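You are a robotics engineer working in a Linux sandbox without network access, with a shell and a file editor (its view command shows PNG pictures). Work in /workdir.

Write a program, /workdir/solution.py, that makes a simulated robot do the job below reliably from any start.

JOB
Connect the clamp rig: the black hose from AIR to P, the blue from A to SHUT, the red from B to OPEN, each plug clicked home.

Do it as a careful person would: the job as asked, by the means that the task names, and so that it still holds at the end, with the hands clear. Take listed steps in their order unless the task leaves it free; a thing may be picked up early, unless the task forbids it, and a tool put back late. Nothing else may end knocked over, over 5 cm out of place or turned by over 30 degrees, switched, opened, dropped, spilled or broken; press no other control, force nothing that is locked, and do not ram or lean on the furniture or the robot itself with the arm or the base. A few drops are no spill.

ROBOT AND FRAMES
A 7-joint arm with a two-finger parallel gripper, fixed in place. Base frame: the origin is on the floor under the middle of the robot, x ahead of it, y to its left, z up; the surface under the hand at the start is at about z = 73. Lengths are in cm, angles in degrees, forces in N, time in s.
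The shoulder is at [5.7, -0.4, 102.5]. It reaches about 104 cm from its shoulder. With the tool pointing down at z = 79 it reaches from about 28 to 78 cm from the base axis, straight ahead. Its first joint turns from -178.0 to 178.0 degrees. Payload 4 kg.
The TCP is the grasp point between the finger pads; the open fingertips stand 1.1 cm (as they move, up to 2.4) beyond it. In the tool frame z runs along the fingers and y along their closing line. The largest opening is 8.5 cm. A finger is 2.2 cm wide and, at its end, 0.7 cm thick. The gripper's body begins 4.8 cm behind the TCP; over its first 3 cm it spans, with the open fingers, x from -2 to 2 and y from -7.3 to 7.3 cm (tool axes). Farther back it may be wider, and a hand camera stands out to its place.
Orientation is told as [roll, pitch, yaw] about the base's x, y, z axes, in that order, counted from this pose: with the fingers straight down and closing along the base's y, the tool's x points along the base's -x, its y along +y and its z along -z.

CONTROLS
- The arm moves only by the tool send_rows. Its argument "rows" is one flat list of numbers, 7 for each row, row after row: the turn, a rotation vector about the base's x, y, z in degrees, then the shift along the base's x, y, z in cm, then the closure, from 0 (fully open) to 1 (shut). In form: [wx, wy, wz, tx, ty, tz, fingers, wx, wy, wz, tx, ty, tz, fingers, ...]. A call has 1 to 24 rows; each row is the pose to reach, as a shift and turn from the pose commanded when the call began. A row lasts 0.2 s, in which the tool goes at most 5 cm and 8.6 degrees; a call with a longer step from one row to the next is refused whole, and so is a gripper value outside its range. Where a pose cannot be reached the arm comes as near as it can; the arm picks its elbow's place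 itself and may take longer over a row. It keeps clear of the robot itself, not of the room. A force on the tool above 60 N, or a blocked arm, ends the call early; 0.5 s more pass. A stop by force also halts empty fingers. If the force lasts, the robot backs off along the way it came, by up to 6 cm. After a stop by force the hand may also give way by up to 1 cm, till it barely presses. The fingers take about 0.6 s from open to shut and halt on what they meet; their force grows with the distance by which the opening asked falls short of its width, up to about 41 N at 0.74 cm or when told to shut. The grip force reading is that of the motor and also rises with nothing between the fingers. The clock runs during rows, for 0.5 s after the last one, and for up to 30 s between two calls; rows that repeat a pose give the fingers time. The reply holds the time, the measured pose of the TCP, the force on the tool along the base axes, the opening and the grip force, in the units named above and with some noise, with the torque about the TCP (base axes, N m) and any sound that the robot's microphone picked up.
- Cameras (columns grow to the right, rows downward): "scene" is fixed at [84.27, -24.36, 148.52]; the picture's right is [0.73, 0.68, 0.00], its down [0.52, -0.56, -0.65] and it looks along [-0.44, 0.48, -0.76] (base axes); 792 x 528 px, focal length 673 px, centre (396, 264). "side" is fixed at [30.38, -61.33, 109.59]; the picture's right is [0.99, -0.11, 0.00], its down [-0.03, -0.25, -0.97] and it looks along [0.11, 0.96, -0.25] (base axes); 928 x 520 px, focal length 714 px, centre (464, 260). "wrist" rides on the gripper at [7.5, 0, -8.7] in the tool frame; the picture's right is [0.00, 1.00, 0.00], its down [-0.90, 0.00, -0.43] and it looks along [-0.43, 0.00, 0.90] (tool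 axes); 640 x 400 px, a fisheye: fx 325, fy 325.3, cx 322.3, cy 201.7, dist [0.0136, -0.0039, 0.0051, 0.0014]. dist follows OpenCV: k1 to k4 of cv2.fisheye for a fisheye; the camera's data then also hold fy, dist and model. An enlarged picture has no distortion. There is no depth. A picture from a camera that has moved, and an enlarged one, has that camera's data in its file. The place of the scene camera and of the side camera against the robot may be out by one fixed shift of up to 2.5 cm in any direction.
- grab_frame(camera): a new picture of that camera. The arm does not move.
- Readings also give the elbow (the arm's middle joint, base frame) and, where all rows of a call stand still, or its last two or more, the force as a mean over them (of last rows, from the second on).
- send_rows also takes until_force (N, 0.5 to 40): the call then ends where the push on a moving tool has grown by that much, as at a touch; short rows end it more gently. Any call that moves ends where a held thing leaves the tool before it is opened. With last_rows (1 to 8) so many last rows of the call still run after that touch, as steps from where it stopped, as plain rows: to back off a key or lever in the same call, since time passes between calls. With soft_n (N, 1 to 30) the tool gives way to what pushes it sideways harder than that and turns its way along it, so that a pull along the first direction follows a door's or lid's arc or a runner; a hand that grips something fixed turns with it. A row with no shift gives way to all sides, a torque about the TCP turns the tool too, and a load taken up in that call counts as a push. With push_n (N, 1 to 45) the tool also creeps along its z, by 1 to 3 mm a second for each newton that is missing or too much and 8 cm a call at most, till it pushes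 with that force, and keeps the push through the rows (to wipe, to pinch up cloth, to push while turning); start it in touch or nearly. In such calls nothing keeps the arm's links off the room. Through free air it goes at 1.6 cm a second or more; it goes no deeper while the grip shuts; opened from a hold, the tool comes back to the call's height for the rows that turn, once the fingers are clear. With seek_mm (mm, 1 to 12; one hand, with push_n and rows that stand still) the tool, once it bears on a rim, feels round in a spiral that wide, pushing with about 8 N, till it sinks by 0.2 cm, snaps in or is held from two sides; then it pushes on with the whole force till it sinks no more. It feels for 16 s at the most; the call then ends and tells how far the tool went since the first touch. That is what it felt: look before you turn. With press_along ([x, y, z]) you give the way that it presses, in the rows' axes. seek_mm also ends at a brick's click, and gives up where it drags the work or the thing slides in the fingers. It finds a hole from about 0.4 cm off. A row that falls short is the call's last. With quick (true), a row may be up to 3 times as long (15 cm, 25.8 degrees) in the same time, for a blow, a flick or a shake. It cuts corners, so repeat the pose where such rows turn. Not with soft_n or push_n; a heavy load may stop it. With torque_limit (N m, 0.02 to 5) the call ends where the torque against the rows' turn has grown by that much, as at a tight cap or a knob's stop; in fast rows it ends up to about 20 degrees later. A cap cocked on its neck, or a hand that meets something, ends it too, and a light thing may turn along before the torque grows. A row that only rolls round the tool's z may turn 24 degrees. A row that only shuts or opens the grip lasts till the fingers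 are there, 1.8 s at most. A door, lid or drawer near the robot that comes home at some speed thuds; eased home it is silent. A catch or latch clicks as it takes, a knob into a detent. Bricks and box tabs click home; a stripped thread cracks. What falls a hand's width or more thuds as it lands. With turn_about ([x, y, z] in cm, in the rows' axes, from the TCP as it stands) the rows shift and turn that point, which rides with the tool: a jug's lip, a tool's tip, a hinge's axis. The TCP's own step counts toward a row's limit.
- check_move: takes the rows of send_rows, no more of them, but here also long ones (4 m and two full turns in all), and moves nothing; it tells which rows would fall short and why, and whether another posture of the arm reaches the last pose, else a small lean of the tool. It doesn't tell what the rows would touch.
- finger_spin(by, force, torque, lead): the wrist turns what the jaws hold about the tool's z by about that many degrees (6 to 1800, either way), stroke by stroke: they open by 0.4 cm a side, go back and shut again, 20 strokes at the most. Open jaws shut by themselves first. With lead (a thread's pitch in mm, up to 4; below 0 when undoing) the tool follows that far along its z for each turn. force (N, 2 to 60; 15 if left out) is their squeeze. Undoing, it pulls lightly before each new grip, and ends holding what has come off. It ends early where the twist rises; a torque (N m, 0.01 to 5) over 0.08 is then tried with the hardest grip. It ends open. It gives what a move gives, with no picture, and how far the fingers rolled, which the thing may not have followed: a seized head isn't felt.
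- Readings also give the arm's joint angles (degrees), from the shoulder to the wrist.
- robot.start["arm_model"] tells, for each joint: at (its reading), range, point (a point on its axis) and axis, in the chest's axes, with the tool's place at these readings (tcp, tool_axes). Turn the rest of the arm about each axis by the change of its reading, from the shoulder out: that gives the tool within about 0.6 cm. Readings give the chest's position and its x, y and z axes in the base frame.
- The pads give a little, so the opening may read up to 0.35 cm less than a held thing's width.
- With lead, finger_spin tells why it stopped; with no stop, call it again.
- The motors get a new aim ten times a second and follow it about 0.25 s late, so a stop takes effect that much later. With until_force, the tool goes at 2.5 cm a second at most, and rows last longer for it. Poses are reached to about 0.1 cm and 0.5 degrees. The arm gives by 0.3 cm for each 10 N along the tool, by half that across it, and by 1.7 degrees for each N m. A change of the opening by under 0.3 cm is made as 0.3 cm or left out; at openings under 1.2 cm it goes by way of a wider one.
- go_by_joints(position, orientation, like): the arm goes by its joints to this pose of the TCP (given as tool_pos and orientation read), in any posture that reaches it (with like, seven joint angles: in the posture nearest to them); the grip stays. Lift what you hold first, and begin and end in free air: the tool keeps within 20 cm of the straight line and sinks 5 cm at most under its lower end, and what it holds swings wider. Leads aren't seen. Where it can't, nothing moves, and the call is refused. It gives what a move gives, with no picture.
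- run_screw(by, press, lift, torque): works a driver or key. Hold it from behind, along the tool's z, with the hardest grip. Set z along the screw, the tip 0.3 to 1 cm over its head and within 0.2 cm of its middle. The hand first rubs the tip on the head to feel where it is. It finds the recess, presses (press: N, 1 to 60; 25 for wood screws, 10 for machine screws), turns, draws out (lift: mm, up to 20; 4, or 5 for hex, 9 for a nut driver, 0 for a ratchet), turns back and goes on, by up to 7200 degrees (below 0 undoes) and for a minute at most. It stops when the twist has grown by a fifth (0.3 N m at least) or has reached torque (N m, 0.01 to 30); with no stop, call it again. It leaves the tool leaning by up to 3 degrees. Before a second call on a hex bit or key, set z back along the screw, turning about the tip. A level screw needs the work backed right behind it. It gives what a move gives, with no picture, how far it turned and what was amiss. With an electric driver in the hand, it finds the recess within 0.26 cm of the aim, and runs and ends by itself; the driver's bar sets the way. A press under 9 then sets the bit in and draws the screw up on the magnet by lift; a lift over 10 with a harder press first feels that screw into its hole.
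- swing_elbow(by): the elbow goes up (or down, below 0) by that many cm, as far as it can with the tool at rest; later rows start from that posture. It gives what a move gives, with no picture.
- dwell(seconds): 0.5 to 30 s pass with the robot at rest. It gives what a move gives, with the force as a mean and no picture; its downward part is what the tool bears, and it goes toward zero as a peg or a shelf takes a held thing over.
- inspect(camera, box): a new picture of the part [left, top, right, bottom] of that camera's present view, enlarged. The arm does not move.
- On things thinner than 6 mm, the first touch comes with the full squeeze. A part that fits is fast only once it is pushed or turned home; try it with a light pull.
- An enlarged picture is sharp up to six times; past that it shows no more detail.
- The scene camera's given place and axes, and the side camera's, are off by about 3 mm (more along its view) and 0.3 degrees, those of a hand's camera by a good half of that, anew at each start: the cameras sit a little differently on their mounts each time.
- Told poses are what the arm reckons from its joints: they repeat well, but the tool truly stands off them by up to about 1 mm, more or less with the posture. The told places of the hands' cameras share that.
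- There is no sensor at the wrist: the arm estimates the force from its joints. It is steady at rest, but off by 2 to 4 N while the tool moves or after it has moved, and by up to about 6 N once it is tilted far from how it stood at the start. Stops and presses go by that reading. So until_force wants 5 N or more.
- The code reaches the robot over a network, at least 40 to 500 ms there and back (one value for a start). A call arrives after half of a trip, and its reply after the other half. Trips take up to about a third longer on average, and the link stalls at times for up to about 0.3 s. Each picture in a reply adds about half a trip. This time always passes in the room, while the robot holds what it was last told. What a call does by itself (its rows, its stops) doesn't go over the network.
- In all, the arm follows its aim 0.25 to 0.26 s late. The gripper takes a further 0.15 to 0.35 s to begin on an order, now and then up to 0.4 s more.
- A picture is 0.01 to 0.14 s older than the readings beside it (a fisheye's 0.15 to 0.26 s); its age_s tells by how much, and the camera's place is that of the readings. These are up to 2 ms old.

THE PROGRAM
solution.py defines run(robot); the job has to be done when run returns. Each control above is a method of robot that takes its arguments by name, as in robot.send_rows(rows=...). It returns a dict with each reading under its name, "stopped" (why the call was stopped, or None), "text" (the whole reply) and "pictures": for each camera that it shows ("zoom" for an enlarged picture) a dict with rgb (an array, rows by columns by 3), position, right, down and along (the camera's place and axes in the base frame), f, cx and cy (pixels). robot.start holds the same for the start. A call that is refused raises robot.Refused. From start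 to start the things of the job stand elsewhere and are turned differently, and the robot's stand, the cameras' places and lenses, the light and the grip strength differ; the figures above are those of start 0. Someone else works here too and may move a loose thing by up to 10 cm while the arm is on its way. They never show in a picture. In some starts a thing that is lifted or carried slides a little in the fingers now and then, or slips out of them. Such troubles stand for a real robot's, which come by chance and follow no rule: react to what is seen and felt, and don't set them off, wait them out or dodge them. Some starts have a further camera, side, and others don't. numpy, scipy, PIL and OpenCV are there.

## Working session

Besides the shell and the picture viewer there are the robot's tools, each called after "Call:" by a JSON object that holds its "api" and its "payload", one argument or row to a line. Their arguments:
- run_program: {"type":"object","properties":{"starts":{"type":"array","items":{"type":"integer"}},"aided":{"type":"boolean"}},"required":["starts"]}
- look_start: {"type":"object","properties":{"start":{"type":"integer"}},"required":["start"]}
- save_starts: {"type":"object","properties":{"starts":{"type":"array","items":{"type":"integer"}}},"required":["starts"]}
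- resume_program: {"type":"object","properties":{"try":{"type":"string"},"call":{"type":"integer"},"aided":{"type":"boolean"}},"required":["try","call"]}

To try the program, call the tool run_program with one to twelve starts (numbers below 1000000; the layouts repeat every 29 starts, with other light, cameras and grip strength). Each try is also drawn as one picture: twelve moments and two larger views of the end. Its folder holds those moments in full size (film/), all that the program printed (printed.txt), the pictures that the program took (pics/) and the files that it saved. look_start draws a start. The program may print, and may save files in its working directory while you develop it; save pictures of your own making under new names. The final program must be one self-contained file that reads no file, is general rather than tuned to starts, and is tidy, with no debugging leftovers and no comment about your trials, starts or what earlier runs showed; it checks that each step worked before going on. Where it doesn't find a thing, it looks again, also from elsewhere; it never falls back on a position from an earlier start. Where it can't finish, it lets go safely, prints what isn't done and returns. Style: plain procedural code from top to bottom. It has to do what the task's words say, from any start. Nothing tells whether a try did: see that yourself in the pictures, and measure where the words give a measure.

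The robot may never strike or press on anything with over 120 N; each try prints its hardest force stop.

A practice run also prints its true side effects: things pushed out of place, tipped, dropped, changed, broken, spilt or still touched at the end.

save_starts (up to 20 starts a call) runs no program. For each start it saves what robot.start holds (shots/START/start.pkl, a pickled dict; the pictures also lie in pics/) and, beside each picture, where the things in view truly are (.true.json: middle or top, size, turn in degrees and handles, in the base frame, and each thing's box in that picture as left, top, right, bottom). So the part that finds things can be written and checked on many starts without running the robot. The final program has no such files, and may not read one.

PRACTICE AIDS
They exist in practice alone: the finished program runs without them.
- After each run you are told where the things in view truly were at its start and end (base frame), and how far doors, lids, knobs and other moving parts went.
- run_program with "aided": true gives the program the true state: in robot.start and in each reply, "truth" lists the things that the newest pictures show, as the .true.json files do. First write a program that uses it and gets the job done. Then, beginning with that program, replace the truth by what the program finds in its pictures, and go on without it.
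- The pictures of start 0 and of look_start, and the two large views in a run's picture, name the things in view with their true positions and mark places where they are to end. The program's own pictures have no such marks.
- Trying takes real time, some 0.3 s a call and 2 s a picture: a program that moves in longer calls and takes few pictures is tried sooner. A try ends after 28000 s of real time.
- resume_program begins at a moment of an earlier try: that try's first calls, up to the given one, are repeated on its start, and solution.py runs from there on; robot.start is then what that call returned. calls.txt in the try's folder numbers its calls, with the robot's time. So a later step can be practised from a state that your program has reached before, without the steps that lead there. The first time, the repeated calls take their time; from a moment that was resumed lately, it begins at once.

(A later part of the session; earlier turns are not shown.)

```bash
cd /workdir; cat src/c_plan.py
```

```text
# ---------------------------------------------------------------- poses and paths

def twist(axes):
    """The yaw that the tool would have if it were tilted to point straight down."""
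    x, z = axes[..., 0], axes[..., 2]
    return bearing((z - UP) * x[..., 2:] / (z[..., 2:] - 1) - x)


def upright_tool(yaw):
    forward = -heading(yaw)
    return np.stack([forward, np.cross(-UP, forward), -UP + 0 * forward], -1)


def winding(pose):
    """How far the last joint is turned from its upper limit, which lies at about 0."""
    return (bearing(pose[0] - SHOULDER) - twist(pose[1])) % 360


def within_reach(position, nearest, farthest):
    """The position, drawn in or out to this range of distances from the arm's first axis."""
    radius = span(position, SHOULDER)[..., None]
    return position + heading(bearing(position - SHOULDER)) * (radius.clip(nearest, farthest) - radius)


def blend(pose, other, part):
    """The poses that lie this part of the way from one to the other."""
    return pose[0] + part * (other[0] - pose[0]), turn(part * turn_between(pose[1], other[1])) @ pose[1]


def along(poses):
    """The poses with others in between."""
    return [blend(a, b, part) for a, b in zip(poses, poses[1:]) for part in (0, 0.35, 0.7)] + poses[-1:]


def orbit(pivot, start, end, arc, spin):
    """Upright poses from the start pose to the end position that go round the pivot by arc and turn by spin."""
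    poses = []
    for part in np.linspace(0, 1, 2 + int(max(abs(arc) / 30, abs(spin) / 60)))[1:]:
        radius = span(start[0], pivot) * (1 - part) + span(end, pivot) * part
        position = pivot + radius * heading(bearing(start[0] - pivot) + part * arc)
        poses.append((at_height(position, start[0][2] * (1 - part) + end[2] * part),
                      upright_tool(twist(start[1]) + part * spin)))
    return poses


def holding(plug, side, hold):
    """The tool's pose when it has the plug as in hold and leans off the plug's axis towards side."""
    def frame(axis, towards):
        towards = unit(towards - dot(towards, axis) * axis)
        return np.stack(np.broadcast_arrays(axis, towards, np.cross(axis, towards)), -1)

    axes = frame(plug[1], side) @ np.swapaxes(frame(hold[1], np.cross([0, 1.0, 0], hold[1])), -1, -2)
    return plug[0] - (axes @ hold[0][..., None])[..., 0], axes


def pad_hold(pitch, depth):
    """A plug in the tool's frame, at this pitch to the fingers and so deep inside the pads' corner.

    It stands out so far that the fingertips stay clear of a socket's rim.
    """
    sin, cos = np.sin(np.radians(pitch)), np.cos(np.radians(pitch))
    axis, side = np.array([sin, 0, cos]), np.array([cos, 0, -sin])
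    pads_end = min(0.6, depth / sin / cos / 2, PLUG_FRONT - 0.6 * sin / cos)
    return PAD_CORNER + depth * side + min(depth * sin / cos - pads_end, 0.95) * axis, axis


def seated_plug(rig, socket):
    return on_rig(rig, SOCKETS[socket]) + PLUG_FRONT * UP, -UP


def seated_ends(cell, socket):
    """The other end of the hose that belongs in this socket, in a list that is empty until that end is home."""
    return [seated_plug(cell["rig"], PARTNERS[socket])] if PARTNERS[socket] in cell["seated"] else []


def over_socket(top, height, lean, hold):
    """The tool's pose with the plug upright and its tip this high over a socket's top."""
    return holding((top + (PLUG_TIP + height) * UP, -UP), heading(lean), hold)


def way_in(pose, axis):
    """The poses by which the empty hand comes down to this one at a plug: high and upright, near, there."""
    steep, closing = max(-axis[2], 0), pose[1][..., 1]
    back = unit((1 - steep) * (UP - dot(UP, closing) * closing) - steep * pose[1][..., 2])
    near = pose[0] + 6.5 * back, pose[1]
    high = within_reach(at_height(near[0] + 5 * back, HIGH_Z), 30, 58)
    return [(high, upright_tool(twist(pose[1]))), near, pose]


# ---------------------------------------------------------------- what is in the way

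def arch(plug, other):
    """Points on the hose between two plugs."""
    t = np.linspace(0, 1, 40)[:, None]
    a, b = plug[0] + PLUG_REAR * plug[1], other[0] + PLUG_REAR * other[1]
    spread = 2.5 * heading(bearing(b - a))
    for pull in np.arange(4, 30):
        c, d = a - pull * plug[1] - spread, b - pull * other[1] + spread
        points = (1 - t) ** 3 * a + 3 * t * (1 - t) ** 2 * c + 3 * t ** 2 * (1 - t) * d + t ** 3 * b
        if np.linalg.norm(np.diff(points, axis=0), axis=1).sum() > HOSE_LENGTH:
            break
    return points


def balls(points, radius):
    return np.column_stack([points, np.full(len(points), radius)])


def plug_balls(plug):
    return balls(plug[0] + np.array([-1.6, -0.8, 0, 0.8])[:, None] * plug[1], 0.72)


def block_tops(rig):
    return on_rig(rig, [(x, y, top) for x0, x1, y0, y1, top in BLOCKS
                        for x in np.linspace(x0, x1, int(x1 - x0) + 2) for y in np.linspace(y0, y1, int(y1 - y0) + 2)])


def obstacles(rig, seated, socket=None):
    """Balls (x, y, z, radius) for what is hard, less the given socket, and for the hoses that are in place."""
    hard = [balls(block_tops(rig), 0.0)]
    hard += [balls(on_rig(rig, [top]) - 0.7 * UP, 0.8) for name, top in SOCKETS.items() if name != socket]
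    hard += [plug_balls(seated_plug(rig, name)) for name in seated if name != socket]
    soft = [np.zeros((1, 4))]
    soft += [balls(arch(seated_plug(rig, a), seated_plug(rig, b)), 0.3) for _, a, b in HOSES if {a, b} <= seated]
    return np.vstack(hard), np.vstack(soft)


def floor_under(rig, points, blocks=()):
    """The height of the table, the rig's plate or one of these blocks under the points."""
    x, y, _ = np.moveaxis((points - rig[:3]) @ turn(rig[3] * UP), -1, 0)
    heights = [top * (x > x0 - 0.3) * (x < x1 + 0.3) * (y > y0 - 0.3) * (y < y1 + 0.3)
               for x0, x1, y0, y1, top in [PLATE, *blocks]]
    return rig[2] + np.max(heights, 0)


def hand_boxes():
    """The hand, its fingers GAP apart, as boxes of (x, |y|, z) ranges."""
    fingers = np.array(FINGER_BOXES) + np.array([0, 0, 1, 1, 0, 0]) * GAP / 2
    return np.vstack([fingers, BODY_BOXES]).reshape(-1, 3, 2).astype(np.float32)


def clearance(pose, things):
    """The least gap between the hand and the balls; it is below zero where they overlap."""
    x, y, z = np.moveaxis((things[:, :3] - pose[0][..., None, :]) @ pose[1], -1, 0).astype(np.float32)
    y, least = abs(y), np.inf
    for (x0, x1), (y0, y1), (z0, z1) in hand_boxes():
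        sideways = np.maximum(y0 - y, y - y1) if y0 else y - y1
        outside = np.maximum(np.maximum(x0 - x, x - x1), np.maximum(z0 - z, z - z1))
        least = np.minimum(least, np.maximum(outside, sideways))
    return np.min(least - things[:, 3], -1)


# ---------------------------------------------------------------- choosing a grasp

def reach_cost(pose, wall):
    """0 where the arm takes the pose with ease, and 20 or more where it cannot or would meet the wall."""
    wrist = pose[0] - WRIST_TO_TCP * pose[1][..., 2]
    line, length = unit(wrist - SHOULDER), np.linalg.norm(wrist - SHOULDER, axis=-1, keepdims=True)
    foot = (UPPER_ARM ** 2 - FOREARM ** 2 + length ** 2) / (2 * length)
    radius = np.sqrt(np.maximum(UPPER_ARM ** 2 - foot ** 2, 0))
    upward = unit(UP - dot(UP, line) * line)
    bend, farthest = 180, np.maximum(pose[0] @ wall[0], wrist @ wall[0])
    for swivel in (-40, -20, 0, 20, 40):
        out = np.cos(np.radians(swivel)) * upward + np.sin(np.radians(swivel)) * np.cross(line, upward)
        elbow = SHOULDER + foot * line + radius * out
        bend = np.minimum(bend, angle_between(wrist - elbow, pose[1][..., 2]) + 0.15 * abs(swivel))
        farthest = np.maximum(farthest, elbow @ wall[0])
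    return (np.interp(length[..., 0], [25, 26, 33, 67, 72, 73], [22, 2, 0, 0, 1, 21])
            + np.interp(bend, [105, 116, 122], [0, 1.5, 21.5])
            + np.interp(wall[1] - farthest, [9, 12, 17], [22, 3, 0]))


def path_cost(cell, poses, hard, soft):
    """How hard the poses are to reach, and how near they bring the hand to things."""
    corners = np.array([(x, sign * y, z) for xs, ys, zs in hand_boxes()
                        for x in xs for y in ys for z in zs for sign in (-1, 1)])
    worst = 0
    for pose in poses:
        points = pose[0][..., None, :] + corners @ np.swapaxes(pose[1], -1, -2)
        height = points[..., 2] - floor_under(cell["rig"], points)
        tips, rest = height[..., :32].min(-1), height[..., 32:].min(-1)
        gap = np.minimum(clearance(pose, hard), rest - 0.4)
        worst = np.maximum(worst, np.stack([
            reach_cost(pose, cell["wall"]), 20 * ramp(tips, 0.05, -0.3),
            np.interp(gap, [-0.2, 0.3, 1.3], [22.5, 2.5, 0]),
            np.interp(clearance(pose, soft), [-1.5, 0, 1.5], [12, 3, 0])]))
    return worst.sum(0)


def footprint_cost(views, pose):
    """How much hose the pictures show where the fingertips would come down."""
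    spots = np.array([(x, sign * (GAP / 2 + y), 2.3) for x in (-1, -0.5) for y in (-0.1, 0.4, 0.8) for sign in (-1, 1)])
    points = pose[0][..., None, :] + spots @ np.swapaxes(pose[1], -1, -2)
    seen = [sample(view, view["red"] + view["blue"] + ramp(view["black"], 0.5, 0.9), points) for view in views]
    return 10 * np.min(seen, 0).mean(-1) if views else 0


def cover_cost(views, colour, plug):
    """How much the pictures show of another hose lying across the plug or against its sides."""
    offsets = np.array([BODY_SIDE[2] * UP, 0.95 * across(plug[1])[0], -0.95 * across(plug[1])[0]])
    lines = plug[0] + np.linspace(PLUG_REAR, PLUG_TIP, 10)[:, None] * plug[1] + offsets[:, None]
    seen = [sum(sample(view, view[other], lines) for other in {"red", "blue"} - {colour}).mean(-1) for view in views]
    return np.min(seen, 0) @ [12, 8, 8] if views else 0


def take_costs(cell, colour, plug, others, holds, views):
    """The sides from which the hand may come at a plug, and the cost of each for each hold."""
    hard, soft = obstacles(cell["rig"], cell["seated"])
    hard = np.vstack([hard] + [plug_balls(other) for other in others])
    standing = plug[1][2] < -0.5
    if standing:
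        soft = np.vstack([soft] + [balls(arch(plug, other), -0.5) for other in others])
    sides = heading(BEARINGS)[:, :2] @ np.array(across(plug[1]))
    sides = sides[sides[:, 2] > -0.65]
    costs = []
    for hold in holds:
        pose = holding(plug, sides, hold)
        cost = path_cost(cell, along(way_in(pose, plug[1])), hard, soft)
        costs.append(cost if standing else cost + footprint_cost(views, pose) + 2 * (1 - sides[:, 2]))
    return sides, np.array(costs) + cover_cost(views, colour, plug)


def push_cost(cell, socket, hold, leans, heights):
    """The cost of bringing a plug, held so, down into the socket with the hand leaning towards these bearings."""
    hard, soft = obstacles(cell["rig"], cell["seated"], socket)
    plug = seated_plug(cell["rig"], socket)
    soft = np.vstack([soft] + [balls(arch(plug, other), -0.5) for other in seated_ends(cell, socket)])
    pose = holding(plug, heading(leans), hold)
    above = [(pose[0] + height * UP, pose[1]) for height in heights]
    return path_cost(cell, along(way_in(pose, -UP))[1:] + above, hard, soft)


def standing_plug(rig, socket, direction):
    """How a hose's free end stands on this side of the socket that holds its other end."""
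    spot = on_rig(rig, SOCKETS[socket]) + LOOP_WIDTH * heading(direction)
    return at_height(spot, floor_under(rig, spot, BLOCKS) + PLUG_TIP), unit(-UP - 0.15 * heading(direction))


def landing_costs(cell, socket):
    """For each bearing from a socket, how hard its hose would be to finish if the free end came to stand there."""
    plugs = [standing_plug(cell["rig"], socket, direction) for direction in BEARINGS[::2]]
    options = grasp_options(dict(cell, seated=cell["seated"] | {socket}), PARTNERS[socket], plugs, [])
    costs = [min([option["cost"] for option in options if option["plug"] is plug], default=TOO_COSTLY)
             + 6 * ramp(span(plug[0], block_tops(cell["rig"])).min(), 3, 1) for plug in plugs]
    return np.interp(BEARINGS, BEARINGS[::2], ndimage.gaussian_filter1d(costs, 0.9, mode="wrap"), period=360)


def tether_arc(cell, socket, plug):
    """The way round its seated end, as a signed angle, by which a hose's free end best gets to its socket."""
    rig = cell["rig"]
    pivot, end = on_rig(rig, SOCKETS[PARTNERS[socket]]), at_height(on_rig(rig, SOCKETS[socket]), TETHER_Z)
    start, soft = (at_height(plug[0], TETHER_Z), TOOL_DOWN), obstacles(rig, cell["seated"])[1]

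    def cost(arc):
        gap = min(span(position, soft).min() for position, _ in orbit(pivot, start, end, arc, 0))
        return abs(arc) / 100 + 2 * ramp(gap, 5, 1)

    arc = (bearing(end - pivot) - bearing(plug[0] - pivot)) % 360
    return min(arc, arc - 360, key=cost)


def grasp_options(cell, socket, plugs, views):
    """Ways to take one of the free plugs and push it into the socket."""
    top, anchors = on_rig(cell["rig"], SOCKETS[socket]), seated_ends(cell, socket)
    chord = bearing(on_rig(cell["rig"], SOCKETS[PARTNERS[socket]]) - top)
    shapes = [(pitch, depth) for pitch in (21, 27, 33, 39, 45, 51, 57, 63) for depth in (0.5, 0.8)]
    holds, typical = [pad_hold(*shape) for shape in shapes], pad_hold(39, 0.5)
    heights = [3, 8] if anchors or not cell["seated"] else [8, 18, CARRY_Z - top[2] - 2]
    pushes = np.array([push_cost(cell, socket, hold, BEARINGS, heights) + abs(pitch - 40) / 20 + 2 * (0.8 - depth)
                       for hold, (pitch, depth) in zip(holds, shapes)])
    pushing = over_socket(top, 0, BEARINGS, typical)
    sequels = None if anchors else landing_costs(cell, socket)
    options = []
    for plug in plugs:
        others = anchors or [other for other in plugs if other is not plug]
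        sides, takes = take_costs(cell, COLOURS[socket], plug, others, holds, views)
        costs = takes[:, :, None] + pushes[:, None]
        taking = holding(plug, sides, typical)
        winds = winding(taking)[:, None] + 0 * BEARINGS
        spins = twist(pushing[1]) - twist(taking[1])[:, None]
        apart = others[0][0] - plug[0] if others else across(plug[1])[0]
        bends = np.degrees(np.arctan2(np.cross(sides, plug[1]) @ apart, sides @ apart))[:, None] % 360
        landings = BEARINGS + bends + LOOP_CURL
        if anchors:
            arc, skews = tether_arc(cell, socket, plug), bends - (chord - BEARINGS) % 360
            spins = arc + skews + wrap(spins - arc - skews)
            ends = winds - spins + wrap(winding(pushing) - winds + spins)
            wound = np.maximum(abs(winds - 180), abs(ends - 180))
            costs += np.interp(wound, [160, 172, 180], [0, 1.5, 20]) + ((arc - skews) / 200) ** 2 + (skews / 130) ** 2
        else:
            arc = 0
            costs += np.interp(landings, BEARINGS, sequels - sequels.min(), period=360)
        for i, j in zip(*np.nonzero(costs.min(0) < TOO_COSTLY)):
            k = costs[:, i, j].argmin()
            options.append({"cost": costs[k, i, j], "plug": plug, "others": others, "side": sides[i],
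                            "hold": holds[k], "lean": BEARINGS[j], "wind": winds[i, j], "spin": spins[i, j],
                            "arc": arc, "landing": landings[i, j]})
    return options


def shifting_options(cell, socket, plugs, views):
    """Ways to take one of the free plugs, also off centre or by its hose, only to set it down elsewhere."""
    shapes = [(pitch, depth, 0, aside) for pitch in (10, 20, 35, 50, 65, 80) for depth in (0.5, 0.8)
              for aside in (0, -0.45, 0.45)]
    shapes += [(pitch, 0.5, back, aside) for pitch, back in ((35, 3.2), (80, 3.55)) for aside in (0, -0.85, 0.85)]
    holds = [(centre + back * axis + [0, aside, 0], axis)
             for pitch, depth, back, aside in shapes for centre, axis in [pad_hold(pitch, depth)]]
    options = []
    for plug in plugs:
        others = seated_ends(cell, socket) + [other for other in plugs if other is not plug]
        sides, costs = take_costs(cell, COLOURS[socket], plug, others, holds, views)
        costs += min(span(resting_place(cell, plug, others), plug[0]), 12) / 2 - 3
        options += [{"cost": cost + shapes[k][2] + abs(shapes[k][3]), "plug": plug, "others": others,
                     "side": sides[i], "hold": holds[k], "lean": np.nan}
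                    for (k, i), cost in np.ndenumerate(costs) if cost < 20]
    return options


def wary_cost(cell, option):
    """An option's cost, raised for what it shares with those that have failed; a mere slip counts for less."""
    cost = option["cost"]
    for failed in cell["failed"]:
        same_plug = np.linalg.norm(option["plug"][0] - failed["plug"][0]) < 2
        same_grasp = same_plug and angle_between(option["side"], failed["side"]) < 25
        same_lean = abs(wrap(option["lean"] - failed["lean"])) < 15
        weight = 0.2 if failed.get("slipped") else 1
        cost += weight * (1.5 * same_grasp + 1.5 * same_lean + 4 * (same_grasp and same_lean))
    return cost


def fetch_path(option):
    """The poses from high over a plug down to its grasp."""
    return way_in(holding(option["plug"], option["side"], option["hold"]), option["plug"][1])


def delivery_path(cell, socket, option):
    """The poses from an upright one over the place where a plug was taken to its hovering over the socket."""
    high, near, _ = fetch_path(option)
    hover = over_socket(on_rig(cell["rig"], SOCKETS[socket]), HOVER, option["lean"], option["hold"])
    for pivot, _ in seated_ends(cell, socket):
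        lifted, end = (at_height(near[0], TETHER_Z), high[1]), at_height(hover[0], TETHER_Z)
        arc = option["arc"] + wrap(bearing(end - pivot) - bearing(lifted[0] - pivot) - option["arc"])
        spin = option["spin"] + wrap(twist(hover[1]) - twist(high[1]) - option["spin"])
        return [lifted] + orbit(pivot, lifted, end, arc, spin) + [hover]
    stage = within_reach(at_height(high[0], CARRY_Z), 42, 50), upright_tool(twist(hover[1]))
    return [stage, (at_height(hover[0], CARRY_Z if cell["seated"] else HIGH_Z), hover[1]), hover]


def resting_place(cell, plug, others):
    """A place on the table beside the plug, in easy reach and clear of the rig, the wall and the other plugs."""
    steps = np.arange(-30, 31.0)
    spots = at_height(plug[0], TABLE_Z) + lattice(steps, steps, [0]).reshape(-1, 3)
    lacks = [abs(span(spots, SHOULDER) - 51) - 5, 22 - span(spots, cell["rig"]),
             spots @ cell["wall"][0] + 22 - cell["wall"][1]]
    lacks += [6 - span(spots, centre + ahead * axis) for centre, axis in [plug, *others] for ahead in range(-8, 9, 4)]
    retakes = reach_cost(holding((spots, heading(bearing(plug[1]))), UP, pad_hold(57, 0.5)), cell["wall"])
    return spots[np.argmin(span(spots, plug[0]) + retakes + 4 * np.maximum(lacks, 0).sum(0))]
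```

```bash
cd /workdir; cat src/b_vision.py
```

```text
# ---------------------------------------------------------------- pictures

def view_of(picture, distance):
    """A picture with its camera and its colour maps, for things at about this distance."""
    u, _, vt = np.linalg.svd(np.array([picture[k] for k in ("right", "down", "along")], float))
    scale = picture["f"] / distance
    view = {"eye": np.array(picture["position"], float), "axes": u @ vt, "scale": scale,
            "focal": np.array([picture["f"], picture.get("fy", picture["f"])]),
            "centre": np.array([picture["cx"], picture["cy"]]),
            "dist": picture["dist"] if picture.get("model") == "fisheye" else None}
    rgb = picture["rgb"].astype(np.float32)
    log = np.log(blur(rgb, 0.7) + 8)
    r, g, b = cv2.split(log)
    red = ramp(r - g, 0.45, 0.8) * ramp(g - b, 0.75, 0.5)
    blue = ramp(b - r, 0.3, 0.7) * ramp(b - g, 0.0, 0.12)
    brass = ramp(g - b, 0.22, 0.5) * ramp(r - g, -0.05, 0.08) * (1 - red)
    dark = np.float32(np.percentile(log[::4, ::4].max(2), 65)) - log.max(2)
    shadow = ramp(g - (r + b) / 2, 0.04, 0.14) * ramp(dark, 1.6, 1.1)
    black = ramp(dark, 0.1, 1.2) ** 0.8 * (1 - 0.8 * shadow) * (1 - red) * (1 - blue) * (1 - brass)
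    view.update(red=red, blue=blue, black=black, brass=brass, rgb=rgb)
    return view


def blur(image, sigma):
    return cv2.GaussianBlur(image, (0, 0), max(sigma, 0.3))


def project(view, points):
    q = (points - view["eye"]) @ view["axes"].T
    if view["dist"] is None:
        gain = 1 / np.maximum(q[..., 2], 1e-3)
    else:
        radius = np.hypot(q[..., 0], q[..., 1]) + 1e-9
        theta = np.arctan2(radius, q[..., 2])
        gain = theta * np.polyval([*view["dist"][::-1], 1], theta ** 2) / radius
    return view["centre"] + view["focal"] * q[..., :2] * gain[..., None]


def sample(view, image, points, outside=0.0):
    """The image's values where the points show."""
    pixels = project(view, points).astype(np.float32).reshape(-1, 2)
    count = len(pixels)
    pixels = np.vstack([pixels, np.zeros((-count % 1024, 2), np.float32)]).reshape(-1, 1024, 2)
    values = cv2.remap(image, pixels.clip(-9, 9999), None, cv2.INTER_LINEAR, borderValue=(outside,) * 3)
    return values.reshape(-1, *image.shape[2:])[:count].reshape(*points.shape[:-1], *image.shape[2:])


def facing(view, centres, axes):
    """For turned parts: their frames, as rows (axis, towards the camera, sideways)."""
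    sight = view["eye"] - centres
    near = unit(sight - dot(sight, axes) * axes)
    return np.stack([axes, near, np.cross(axes, near)], -2)


def edge_model(faces, rings, sides, spacing):
    """The edges of a turned part as rows of (place, near, near if seen from beyond, side, on a circle)."""
    rows = []
    for place, radius, inner, way in faces + [(*ring, ring[1], 1) for ring in rings]:
        count = int(3 * radius / spacing) + 2
        for side in radius * np.sin(np.radians(np.linspace(-68, 68, count))):
            rim = np.sqrt(radius ** 2 - side ** 2)
            in_sight = np.sqrt(inner ** 2 - side ** 2) if abs(side) < inner else -rim
            rows.append((place, *(rim, in_sight)[::way], side, 1))
    for start, end, radius in sides:
        for place in np.arange(start + spacing / 2, end, spacing):
            rows += [(place, 0, 0, radius, 0), (place, 0, 0, -radius, 0)]
    return np.array(rows, float)


PLUG_EDGES = edge_model(PLUG_FACES, PLUG_RINGS, PLUG_SIDES + [BODY_SIDE], 0.2)
HELD_EDGES = edge_model(PLUG_FACES, PLUG_RINGS, PLUG_SIDES, 0.1) * [1.005, 1.005, 1.005, 1.005, 1]
SEATED_EDGES = edge_model(PLUG_FACES[1:], PLUG_RINGS[3:], PLUG_SIDES[2:] + [BODY_SIDE], 0.15)
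SOCKET_EDGES = edge_model(SOCKET_FACES, SOCKET_RINGS, SOCKET_SIDES, 0.2)


def edge_points(view, model, centres, axes):
    """The points and tangents of a turned part's edges, for each of its poses."""
    place, near, near_beyond, side, circle = model.T
    near = np.where(dot(view["eye"] - centres, axes) > place, near_beyond, near)
    frames = facing(view, centres, axes)
    points = np.stack(np.broadcast_arrays(place, near, side), -1) @ frames
    tangents = np.stack(np.broadcast_arrays(1 - circle, -side * circle, near * circle), -1) @ frames
    return centres[..., None, :] + points, tangents


def edge_score(view, model, centres, axes, gap):
    """Mean contrast across the edges of a turned part, for each of its poses."""
    if gap not in view:
        view[gap] = blur(view["rgb"], 0.7 * gap * view["scale"])
    points, tangents = edge_points(view, model, centres, axes)
    normals = gap * unit(np.cross(tangents, points - view["eye"]))
    step = sample(view, view[gap], points + normals, np.nan) - sample(view, view[gap], points - normals, np.nan)
    contrast = np.nan_to_num(np.linalg.norm(step, axis=-1))
    return 0.4 * np.log1p(contrast / 20).mean(-1)


def plug_template():
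    """Rows of (along, near, side, weight of the hose's colour, weight of brass)."""
    patches = [((-1.1, -0.4, 0.4, 1.1), (-0.45, 0, 0.45), 0.7, 1.0, 0.0),
               ((-1.0, 0.0, 1.0), (-1.0, 1.0), 0.0, -0.7, 0.0),
               ((-1.55, -1.8), (-0.25, 0, 0.25), 0.45, -0.3, 0.7),
               ((-1.75,), (-0.85, 0.85), 0.0, -0.2, -0.3),
               ((-2.4, -3.0), (0,), 0.3, 0.3, -0.2),
               ((-2.7,), (-0.75, 0.75), 0.0, -0.2, 0.0),
               ((1.9, 2.3), (0,), 0.3, -0.3, 0.0)]
    return np.array([(place, np.sqrt(max(radius ** 2 - side ** 2, 0)), side,
                      colour / len(places) / len(sides), brass / len(places) / len(sides))
                     for places, sides, radius, colour, brass in patches
                     for place in places for side in sides])


PLUG_TEMPLATE = plug_template()


def colour_score(views, colour, centres, axes):
    """How much the colours look like a plug (0 to 2), for each pose."""
    total = 0
    for view in views:
        if (colour, "pair") not in view:
            view[colour, "pair"] = blur(np.dstack([view[colour], view["brass"]]), 0.08 * view["scale"])
        spots = centres[..., None, :] + PLUG_TEMPLATE[:, :3] @ facing(view, centres, axes)
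        total = total + np.sum(sample(view, view[colour, "pair"], spots) * PLUG_TEMPLATE[:, 3:], (-1, -2))
    return total / len(views)


def plug_score(views, colour, centres, axes, model=PLUG_EDGES):
    """How much colours and edges together look like a plug, for each pose."""
    edges = np.mean([edge_score(view, model, centres, axes, 0.05) for view in views], 0)
    return colour_score(views, colour, centres, axes) + 6 * edges


def right_colour(views, colour, plug):
    """1 where the plug's body has this colour, down to 0 where it has not."""
    spots = np.array([(place, np.sqrt(BODY_SIDE[2] ** 2 - side ** 2), side)
                      for place in np.linspace(-1.1, 1.1, 5) for side in np.linspace(-0.5, 0.5, 11)])
    seen = [sample(view, view[colour], plug[0] + spots @ facing(view, *plug)) for view in views]
    return ramp(np.mean(seen), 0.2, 0.42)


def fit_plug(views, colour, plug):
    """The pose near this one that fits best, first by colours and then by edges too, and its score."""
    for score, shift, tilt in ((colour_score, 0.25, 0.12), (plug_score, 0.1, 0.05)):
        first, second = across(plug[1])

        def poses(x):
            return plug[0] + x[..., :3], unit(plug[1] + x[..., 3:4] * first + x[..., 4:5] * second)

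        best, mark = maximise(lambda x: score(views, colour, *poses(x)), [shift] * 3 + [tilt] * 2, 9, 160)
        plug = poses(best)
    return plug, mark * right_colour(views, colour, plug)


def refit_plug(view, colour, plug):
    """The plug moved and turned, across the line of sight only, to where a near view shows it, and its score."""
    sight = unit(plug[0] - view["eye"])
    sideways = unit(np.cross(sight, plug[1]))

    def poses(x):
        return (plug[0] + x[..., :1] * sideways + x[..., 1:2] * np.cross(sight, sideways),
                unit(plug[1] + x[..., 2:] * sideways))

    steps = np.arange(-1.0, 1.01, 0.08)
    tries = lattice(steps, steps, np.arange(-0.24, 0.25, 0.08)).reshape(-1, 3)
    start = tries[plug_score([view], colour, *poses(tries)).argmax()]
    shift, mark = maximise(lambda x: plug_score([view], colour, *poses(start + x)), [0.05] * 3, 5, 80)
    return poses(start + shift), mark * right_colour([view], colour, poses(start + shift))


def fit_seated(views, colour, plug):
    """How far from this place the views show a plug that stands in a socket, and its score."""
    def score(shifts):
        return plug_score(views, colour, plug[0] + shifts, plug[1] + 0 * shifts, SEATED_EDGES)

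    steps = np.arange(-0.5, 0.51, 0.1)
    shifts = lattice(steps, steps, np.arange(-0.5, 1.3, 0.1)).reshape(-1, 3)
    start = shifts[score(shifts).argmax()]
    shift, mark = maximise(lambda x: score(start + x), [0.05, 0.05, 0.08], 6, 100)
    return start + shift, mark * right_colour(views, colour, (plug[0] + start + shift, plug[1]))


def part_votes(views, colour, points):
    """How well the views agree that a plug's body, and that a brass ferrule, is at each of the points."""
    votes = 0
    for view in views:
        if (colour, "parts") not in view:
            scale = view["scale"]
            body = blur(view[colour], 0.3 * scale) - 0.7 * blur(view[colour], 1.6 * scale)
            ferrule = blur(view["brass"], 0.25 * scale) - 0.8 * blur(view["brass"], 0.8 * scale)
            view[colour, "parts"] = np.dstack([ramp(body, 0.25, 0.55), np.sqrt(ramp(ferrule, 0, 0.2))])
        votes = votes + sample(view, view[colour, "parts"], points)
    return np.moveaxis(votes, -1, 0)


def keep_to_table(view, colour, rig):
    """Clear the view's map of this colour wherever nothing near looks like the table round the rig."""
    table = np.nanmedian(sample(view, view["rgb"], rig[:3] + 19 * heading(BEARINGS), np.nan), 0)
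    rgb = blur(view["rgb"], 1.5)
    alike = (angle_between(rgb, table) < 4.5) & (rgb.sum(-1) > 0.5 * table.sum())
    view[colour] *= ramp(blur(alike.astype(np.float32), 2 * view["scale"]), 0.1, 0.3)


def guess_plugs(views, colour, middle, reach, height):
    """Rough plugs within reach of middle and up to this height over the table, the likeliest first."""
    steps = np.arange(-reach, reach + 0.1, 0.4)
    grid = lattice(middle[0] + steps, middle[1] + steps, TABLE_Z + np.arange(0.6, height, 0.4))
    bodies, ferrules = part_votes(views, colour, grid)
    votes = bodies * ndimage.maximum_filter(ferrules, 11)
    peaks = votes > 0.7 * ndimage.maximum_filter(votes, 5)
    centres, order = grid[peaks][np.argsort(-votes[peaks])[:3000]], np.arange(200)
    slope = 0.45 - 1.45 * (order + 0.5) / len(order)
    axes = heading(137.5 * order) * np.sqrt(1 - slope ** 2)[:, None] + slope[:, None] * UP
    if not len(centres):
        return []
    votes = (part_votes(views, colour, centres[:, None] + PLUG_FERRULE * axes)[1]
             + part_votes(views, colour, centres[:, None] + 0.7 * axes)[0])
    centres, axes, guesses = centres.repeat(10, 0), axes[np.argsort(-votes)[:, :10].ravel()], []
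    marks = colour_score(views, colour, centres, axes)
    for _ in range(40):
        centre, axis = centres[marks.argmax()], axes[marks.argmax()]
        guesses.append((centre, axis))
        unlike = np.linalg.norm(centres - centre, axis=1) + 1.3 * np.linalg.norm(axes - axis, axis=1)
        marks[unlike < 1 + reach / 20] = -np.inf
    return guesses


def find_plugs(views, colour, middle, reach, known):
    """The plugs of this colour, other than the known ones, that the views agree on within reach of middle."""
    guesses = [plug for plug in guess_plugs(views, colour, middle, reach, 13) if is_apart(plug, known)]
    plugs = []
    for plug, mark in sorted((fit_plug(views, colour, plug) for plug in guesses[:12]), key=lambda fit: -fit[1]):
        if mark > PLUG_MARK and is_apart(plug, known + plugs):
            plugs.append(plug)
    return plugs[:2 - len(known)]


def is_apart(plug, others):
    """Whether the plug overlaps none of the others."""
    places = np.linspace(PLUG_REAR, PLUG_FRONT, 9)[:, None]
    points = (plug[0] + places * plug[1])[:, None]
    return all(np.linalg.norm(points - (centre + places * axis), axis=-1).min() > 1.0 for centre, axis in others)


def socket_spots(view):
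    """A map that is high on brass patches of a socket's size."""
    if "spots" not in view:
        view["spots"] = blur(view["brass"], 0.5 * view["scale"]) - blur(view["brass"], 1.6 * view["scale"])
    return view["spots"]


def rig_score(views, rigs):
    """How well all six sockets fall on brass, for each row of rig poses."""
    tops = rig_sockets(rigs) - 1.5 * UP
    found = np.mean([sample(view, socket_spots(view), tops) for view in views], 0)
    return np.sqrt(found.clip(0, 1)).mean(-1)


def rig_sockets(rigs):
    axes = Rotation.from_euler("z", rigs[:, 3:], degrees=True).as_matrix()
    return rigs[:, None, :3] + np.array(list(SOCKETS.values())) @ axes.transpose(0, 2, 1)


def search_rig(views, middle, reach):
    """The rig's rough pose within reach of middle, from the pattern of its sockets, and its score."""
    steps = np.arange(-reach - 12, reach + 12, 0.4)
    grid = lattice(middle[0] + steps, middle[1] + steps, [TABLE_Z + 5.0])[:, :, 0]
    found = np.mean([sample(view, socket_spots(view), grid) for view in views], 0)
    found = np.sqrt(blur(found, 1.0).clip(0, 0.3))
    guesses = []
    for yaw in range(0, 360, 3):
        cells = np.rint(on_rig(np.array([0, 0, 0, yaw]), list(SOCKETS.values()))[:, :2] / 0.4).astype(int)
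        total = sum(np.roll(found, -cell, (0, 1)) for cell in cells)
        place = grid.reshape(-1, 3)[total.argmax()]
        guesses.append((total.max(), np.array([place[0], place[1], TABLE_Z, yaw])))
    rig = max(guesses, key=lambda guess: guess[0])[1]
    shift, mark = maximise(lambda x: rig_score(views, rig + x), [0.3, 0.3, 0.3, 2.0])
    return rig + shift, mark


def fit_rig(views, rig):
    """The rig's pose near this one that fits the edges of its sockets best."""
    for gap, spread in ((0.12, 0.2), (0.04, 0.05)):
        def score(x):
            tops = rig_sockets(rig + x)
            return sum(edge_score(view, SOCKET_EDGES, tops, UP + 0 * tops, gap).mean(-1) for view in views)

        rig = rig + maximise(score, [spread, spread, spread, 5 * spread], 7, 120)[0]
    return rig


def fit_socket(views, expected):
    """The top of the socket that the views show near the expected place, and its score."""
    def doubt(tops):
        return (tops - expected) ** 2 @ [0.4, 0.4, 0.9]

    def score(tops, gap):
        return np.mean([edge_score(view, SOCKET_EDGES, tops, UP + 0 * tops, gap) for view in views], 0) - doubt(tops)

    steps = np.arange(-0.6, 0.61, 0.08)
    tops = expected + lattice(steps, steps, steps[2:-2]).reshape(-1, 3)
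    top = tops[score(tops, 0.06).argmax()]
    for gap in (0.04, 0.02):
        shift, mark = maximise(lambda x: score(top + x, gap), [2 * gap] * 3, 7, 120)
        top = top + shift
    return top, mark + doubt(top)


def fit_held(view, colour, expected):
    """The plug between the pads and its score; expected and the answer are in the tool's frame."""
    position, axes = view["tool"]
    rear = expected[0] - PLUG_FRONT * expected[1]
    sight = unit(rear - (view["eye"] - position) @ axes)
    shifts = np.array([np.cross([0, 1.0, 0], sight), sight, [0, 1.0, 0]])
    pitch = np.arctan2(expected[1][0], expected[1][2])

    def poses(x):
        """Rows of (across the view, along the view, sideways, pitch, swing) about the body's rear face."""
        angles = pitch + np.radians(x[..., 3])
        axis = unit(np.stack([np.sin(angles), np.radians(x[..., 4]), np.cos(angles)], -1))
        return rear * [1, 0, 1] + x[..., :3] @ shifts + PLUG_FRONT * axis, axis

    def score(x, gap):
        centre, axis = poses(x)
        plug = position + centre @ axes.T, axis @ axes.T
        return colour_score([view], colour, *plug) + 12 * edge_score(view, HELD_EDGES, *plug, gap)

    fits = []
    for tilt in (0, -10, 10, -22, 22, -38, 38):
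        tries = lattice(np.arange(-2, 2, 0.06), np.arange(-1.6, 1.7, 0.4), [-0.12, 0, 0.12], [tilt], [0]).reshape(-1, 5)
        start = tries[np.argmax(score(tries, 0.06) - 0.2 * np.linalg.norm(tries[:, :2], axis=1))]
        for gap, rounds in ((0.04, 6), (0.022, 4)):
            shift, mark = maximise(lambda x: score(start + x, gap), gap * np.array([1, 5, 1.5, 100, 40]), rounds, 120)
            start = start + shift
        fits.append((mark - abs(start[3]) / 100, start))
    start = max(fits, key=lambda fit: fit[0])[1]
    shift, mark = maximise(lambda x: score(start + x, 0.022), [0.02, 0.08, 0.02, 3, 0.6], 14, 200)
    centre, axis = poses(start + shift)
    return (centre, axis), mark * right_colour([view], colour, (position + axes @ centre, axes @ axis))


def find_wall(views, place, away):
    """The straight edge beyond this place, roughly towards away, where the table meets something darker.

    It is given as (outward normal, distance along it), or None where there is no such edge.
    """
    normals = heading(away + np.arange(-70, 71, 2.0))
    outs, alongs = np.arange(3, 60, 1.0), np.arange(-45, 46, 1.5)
    points = at_height(place, TABLE_Z) + (outs[:, None, None, None] * normals[:, None]
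                                          + alongs[:, None] * np.cross(UP, normals)[:, None])
    marks = 0
    for view in views:
        light = sample(view, np.log(blur(view["rgb"][..., 1], 2.0) + 8), points, np.nan)
        drops = np.minimum(light[:-6] - light[4:-2], light[2:-4] - light[6:])
        marks = marks + np.nan_to_num(drops).clip(-0.3, 0.3).mean(-1)
    distances = normals @ place + outs[3:-3, None]
    marks[distances < normals @ SHOULDER + 27] = 0
    out, direction = np.unravel_index(marks.argmax(), marks.shape)
    return (normals[direction], distances[out, direction]) if marks.max() > WALL_MARK else None
```

```bash
cd /workdir; cat src/z_dev.py; ls shots | tr '\n' ' '; ls runs | tail -15; cat fk.py
```

```text
# ================= DEV LOGGING (not in the final program)
import time as _time
np.set_printoptions(suppress=True, linewidth=200)
_D = {"calls": 0, "pics": 0, "t": 0, "truth": {}, "all": {}, "cell": None, "cpu": _time.process_time()}
def _desc(pl):
    c, a = pl; return f"{(c+0.25*a).round(2)} y{wrap(bearing(a)-90):.0f} t{angle_between(a,-UP):.0f}"
import pickle as _pickle
def _log(*a):
    with open("log.txt", "a") as f: print(f"[{_D['calls']} p{_D['pics']} {_D['t']:.0f}s]", *a, file=f)
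def _case(kind, views, **kw):
    cell = _D["cell"]
    with open("cases.pkl", "ab") as f:
        _pickle.dump(dict(kw, kind=kind, views=[(v["k"], v["scale"], v["eye"].copy(), v["tool"]) for v in views], rig=cell["rig"], seated=set(cell["seated"]), truth=list(_D["all"].values())), f)
def _true(colour, near):
    ts = [t for t in _D["truth"].get("list", []) if t["name"] == colour + " plug"]
    if not ts: return ""
    t = min(ts, key=lambda t: np.linalg.norm(np.array(t["centre"]) - near))
    return f"| true {t['centre']} y{t.get('yaw')} t{t.get('tilt')}"
class _Proxy:
    def __init__(self, robot): self._r = robot; self.start = robot.start; self.Refused = robot.Refused
    def __getattr__(self, name):
        def call(**kw):
            try: r = getattr(self._r, name)(**kw)
            except self.Refused as e: _log("REFUSED", name, str(e)[:200], kw if name == "go_by_joints" else ""); raise
            _D["calls"] += 1; _D["pics"] += len(r.get("pictures") or {})
            _D["t"] = r.get("time_s", _D["t"])
            if r.get("truth") and r.get("pictures"): _D["truth"]["list"] = r["truth"]; _D["all"][_D["pics"] % 3] = r["truth"]
            if name == "check_move" and "every row is in reach" not in r["text"]: _log("CHECK", r["text"][:260].replace("\n", " "))
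            elif name == "go_by_joints":
                if r["stopped"] or abs(np.array(r["joint angles"]) - kw["like"])[[0, 2, 4, 6]].max() > 20: _log("JOINTS", r["stopped"], r["joint angles"], np.rint(kw["like"]))
            elif name == "send_rows" and (r["stopped"] or "out of reach" in r["text"]):
                _log("STOP", (r["stopped"] or "out of reach")[:90], r["tool_pos"], r["force"], r["joint angles"])
            if kw.get("seek_mm"): _log("  seek", [l for l in r["text"].split("\n") if "tool went" in l], r.get("heard"), r["width"])
            if r.get("heard") and r["heard"] != "snap": _log("HEARD", r["heard"])
            return r
        return call
def _wrap(name, after):
    f = globals()[name]
    def g(*a, **k):
        r = f(*a, **k); after(r, *a, **k); return r
    globals()[name] = g
def _hold(h): return f"{h[0].round(2)} a{np.degrees(np.arctan2(h[1][0],h[1][2])):.1f} s{np.degrees(h[1][1]):.1f}"
def _loc(p):
    rig = _D["cell"]["rig"]; return ((p - rig[:3]) @ turn(rig[3] * UP)).round(1)
def _q(cell): return f"q{np.rint(cell['reply']['joint angles']).astype(int)}"
_marks = []; _INJECT = False
_wrap("take", lambda *a: _D.update(injected=False))
_wrap("look", lambda r, *a: r.update(k=_D["pics"]))
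_wrap("guess_plugs", lambda r, v, colour, middle, reach, height, *a: _case("wide", v, colour=colour, middle=middle) if reach > 20 else None)
_wrap("new_cell", lambda r, *a: _D.update(cell=r))
_wrap("fit_plug", lambda r, *a: (_marks.append(round(float(r[1]), 2)), _D.update(fit=r)))
_wrap("refit_plug", lambda r, v, colour, plug: (_marks.append((round(float(r[1]), 2), round(float(np.linalg.norm(r[0][0] - plug[0])), 2))), _case("near", [v], colour=colour, plug=plug, found=r)))
_wrap("find_wall", lambda r, *a: _log("wall", r and (round(float(bearing(r[0]))), round(float(r[1]), 1))))
_wrap("search_rig", lambda r, v, *a: _D.update(rigmark=(r[0].round(2), round(float(r[1]), 2))))
_wrap("fit_rig", lambda r, *a: _log("fit_rig", r.round(2), [(t["centre"], t["yaw"]) for t in _D["truth"].get("list", []) if "rig" in t["name"]]))
_seen = []
_wrap("measure_rig", lambda r, c, *a: _log("measure", c["rig"].round(2), c["lens_shift"].round(2)))
_f0 = shows_seated
def shows_seated(cell, views, socket):
    colour, expected = COLOURS[socket], seated_plug(cell["rig"], socket)
    _case("seated", views, socket=socket); r = _f0(cell, views, socket); off, mark = _D["seat"]
    _seen.append(f"{socket} {mark:.1f} z{off[2]:.2f} xy{np.hypot(*off[:2]):.2f}{'' if r else ' NO'};"); return r
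_wrap("fit_seated", lambda r, *a: _D.update(seat=r))
def _rig(r, cell): _log("check_rig", _D.get("rigmark"), *sorted(_seen)); _seen.clear()
_wrap("check_rig", _rig)
def _found(r, views, colour, *a):
    _case("find", views, colour=colour, args=a, found=r)
    _log("find", colour, sorted(_marks[-12:])[::-1][:6], *[f"\n      {_desc(p)} loc{_loc(p[0])} {_true(colour, p[0])}" for p in r]); _marks.clear()
_wrap("find_plugs", _found)
def _take(r, cell, colour, o):
    rig = cell["rig"]
    _log("take", r, f"cost {o['cost']:.1f} {_hold(o['hold'])} side{(o['side'] @ turn(rig[3]*UP)).round(1)} L{wrap(o['lean']-rig[3]):.0f} w{o.get('wind',0):.0f} spin{o.get('spin',0):.0f} arc{o.get('arc',0):.0f} land{wrap(o.get('landing',0)-rig[3]):.0f}",
         "near", _marks[-1:], "width", cell["reply"]["width"], cell["reply"]["finger_force"], _q(cell), _true(colour, o["plug"][0])); _marks.clear()
_wrap("take", _take)
def _held(r, view, colour, e):
    _case("held", [view], colour=colour, expected=e, found=r)
    p, R = view["tool"]; q = (p + R @ r[0][0], R @ r[0][1]); _log("  held", _hold(r[0]), f"m{r[1]:.1f}", _desc(q), _true(colour, q[0]))
_wrap("fit_held", _held)
_wrap("fit_socket", lambda r, v, top: _case("socket", v, top=top, found=r) or _log("  socket", r[0].round(2), (r[0] - top).round(2), "loc", ((r[0] - _D["cell"]["rig"][:3]) @ turn(_D["cell"]["rig"][3] * UP)).round(2), f"m{r[1]:.2f}"))
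_f1 = push_home
def push_home(cell, mouth):
    tr = []; f = globals()["move"]
    def m(c, *a, **k):
        r = f(c, *a, **k); tr.append((round(float(mouth[0][2] - c["reply"]["tool_pos"][2]), 2), c["reply"]["force"][2])); return r
    if _INJECT and not _D.get("injected"):
        _D["injected"] = True; _D["n"] = _D.get("n", 0) + 1; off = (0.25 + 0.05 * (_D["n"] % 4)) * heading(137.0 * _D["n"] + 10 * cell["rig"][3])
        mouth = (mouth[0] + off, mouth[1]); move(cell, [(mouth[0] + 0.6 * UP, mouth[1])], step=0.6, rest=2); _log("  INJECT", off.round(2))
    f0 = cell["reply"]["force"]; globals()["move"] = m; r = _f1(cell, mouth); globals()["move"] = f
    _log("  push", r, f0, tr, cell["reply"]["force"], _q(cell)); return r
_wrap("easiest_lean", lambda r, c, s, h, lean, *a: _log("  line_up", r, "from", lean) if r != lean else None)
_wrap("put_down", lambda r, *a: _log("put_down"))
_wrap("relocate", lambda r, *a: _log("relocate"))
_wrap("connect", lambda r, cell, socket, *a: _log("== connect", socket, socket in cell["seated"], f"cpu {_time.process_time()-_D['cpu']:.0f}"))
_wrap("reseat", lambda r, cell, socket: _log("== reseat", socket, cell["popped"]))
_RESEAT = False
if _RESEAT:
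    _f2 = connect; _done = set()
    def connect(cell, socket):
        if seated_ends(cell, socket) and socket not in _done: _done.add(socket); reseat(cell, PARTNERS[socket])
        else: _f2(cell, socket)
_run = run
def run(robot):
    p = _Proxy(robot)
    if robot.start["time_s"] > 0:
        a = p.grab_frame(camera="scene"); b = p.grab_frame(camera="wrist")
        p.start = dict(p.dwell(seconds=0.5), pictures={"scene": a["pictures"]["scene"], "wrist": b["pictures"]["wrist"]})
        _wrap("new_cell", lambda r, *a: r.update(seated=set(COLOURS), landings=dict.fromkeys(COLOURS, 45.0)))
    _run(p)
0 1 10 11 12 13 14 15 16 17 18 19 2 20 21 22 23 24 25 26 27 28 29 3 30 31 32 33 34 35 36 37 38 39 4 485 5 6 7 8 9 035_start477
035_start482
035_start483
036_start484
036_start485
036_start489
036_start491
036_start492
036_start498
036_start508
036_start510
036_start512
036_start516
036_start517
036_start541
from dev import *
def fk(start,q):
    m=start['arm_model']; C=np.array(start['chest position'])
    P=np.array(m['point']+[m['tcp']],float); A=np.array(m['axis'],float)
    for i in range(7):
        R=turn(unit(A[i])*(q[i]-m['at'][i])); P[i+1:]=(P[i+1:]-P[i])@R.T+P[i]; A[i+1:]=A[i+1:]@R.T
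    return P+C
if __name__=='__main__':
    st=pickle.load(open('shots/1/start.pkl','rb'))
    P=fk(st,[102.0, 55.3, 56.1, 79.9, -9.3, 72.4, -112.9]); print(P.round(1))
    L=pickle.load(open('tmp/layouts.pkl','rb')); rig,pl=L[1]
    print(pl['red'][0][0], pl['red'][1][0])
    import dev; dev.WALL_MARK=0
    vs=[view_of(st['pictures'][c],40) for c in ('wrist','scene')]
    place=pl['red'][0][0]
    for v in (vs[:1],vs[1:],vs):
        n,d=find_wall(v,place,bearing(place-rig[:3])); print(bearing(n),d,(d-P@n).round(1))
    for k in (5,6,7,27,28,29):
        v=view_of(pk('013_start1',k),40); n,d=find_wall([v],place,bearing(place-rig[:3])); print(k,v['rgb'].shape,bearing(n),d,(d-P@n).round(1))
```

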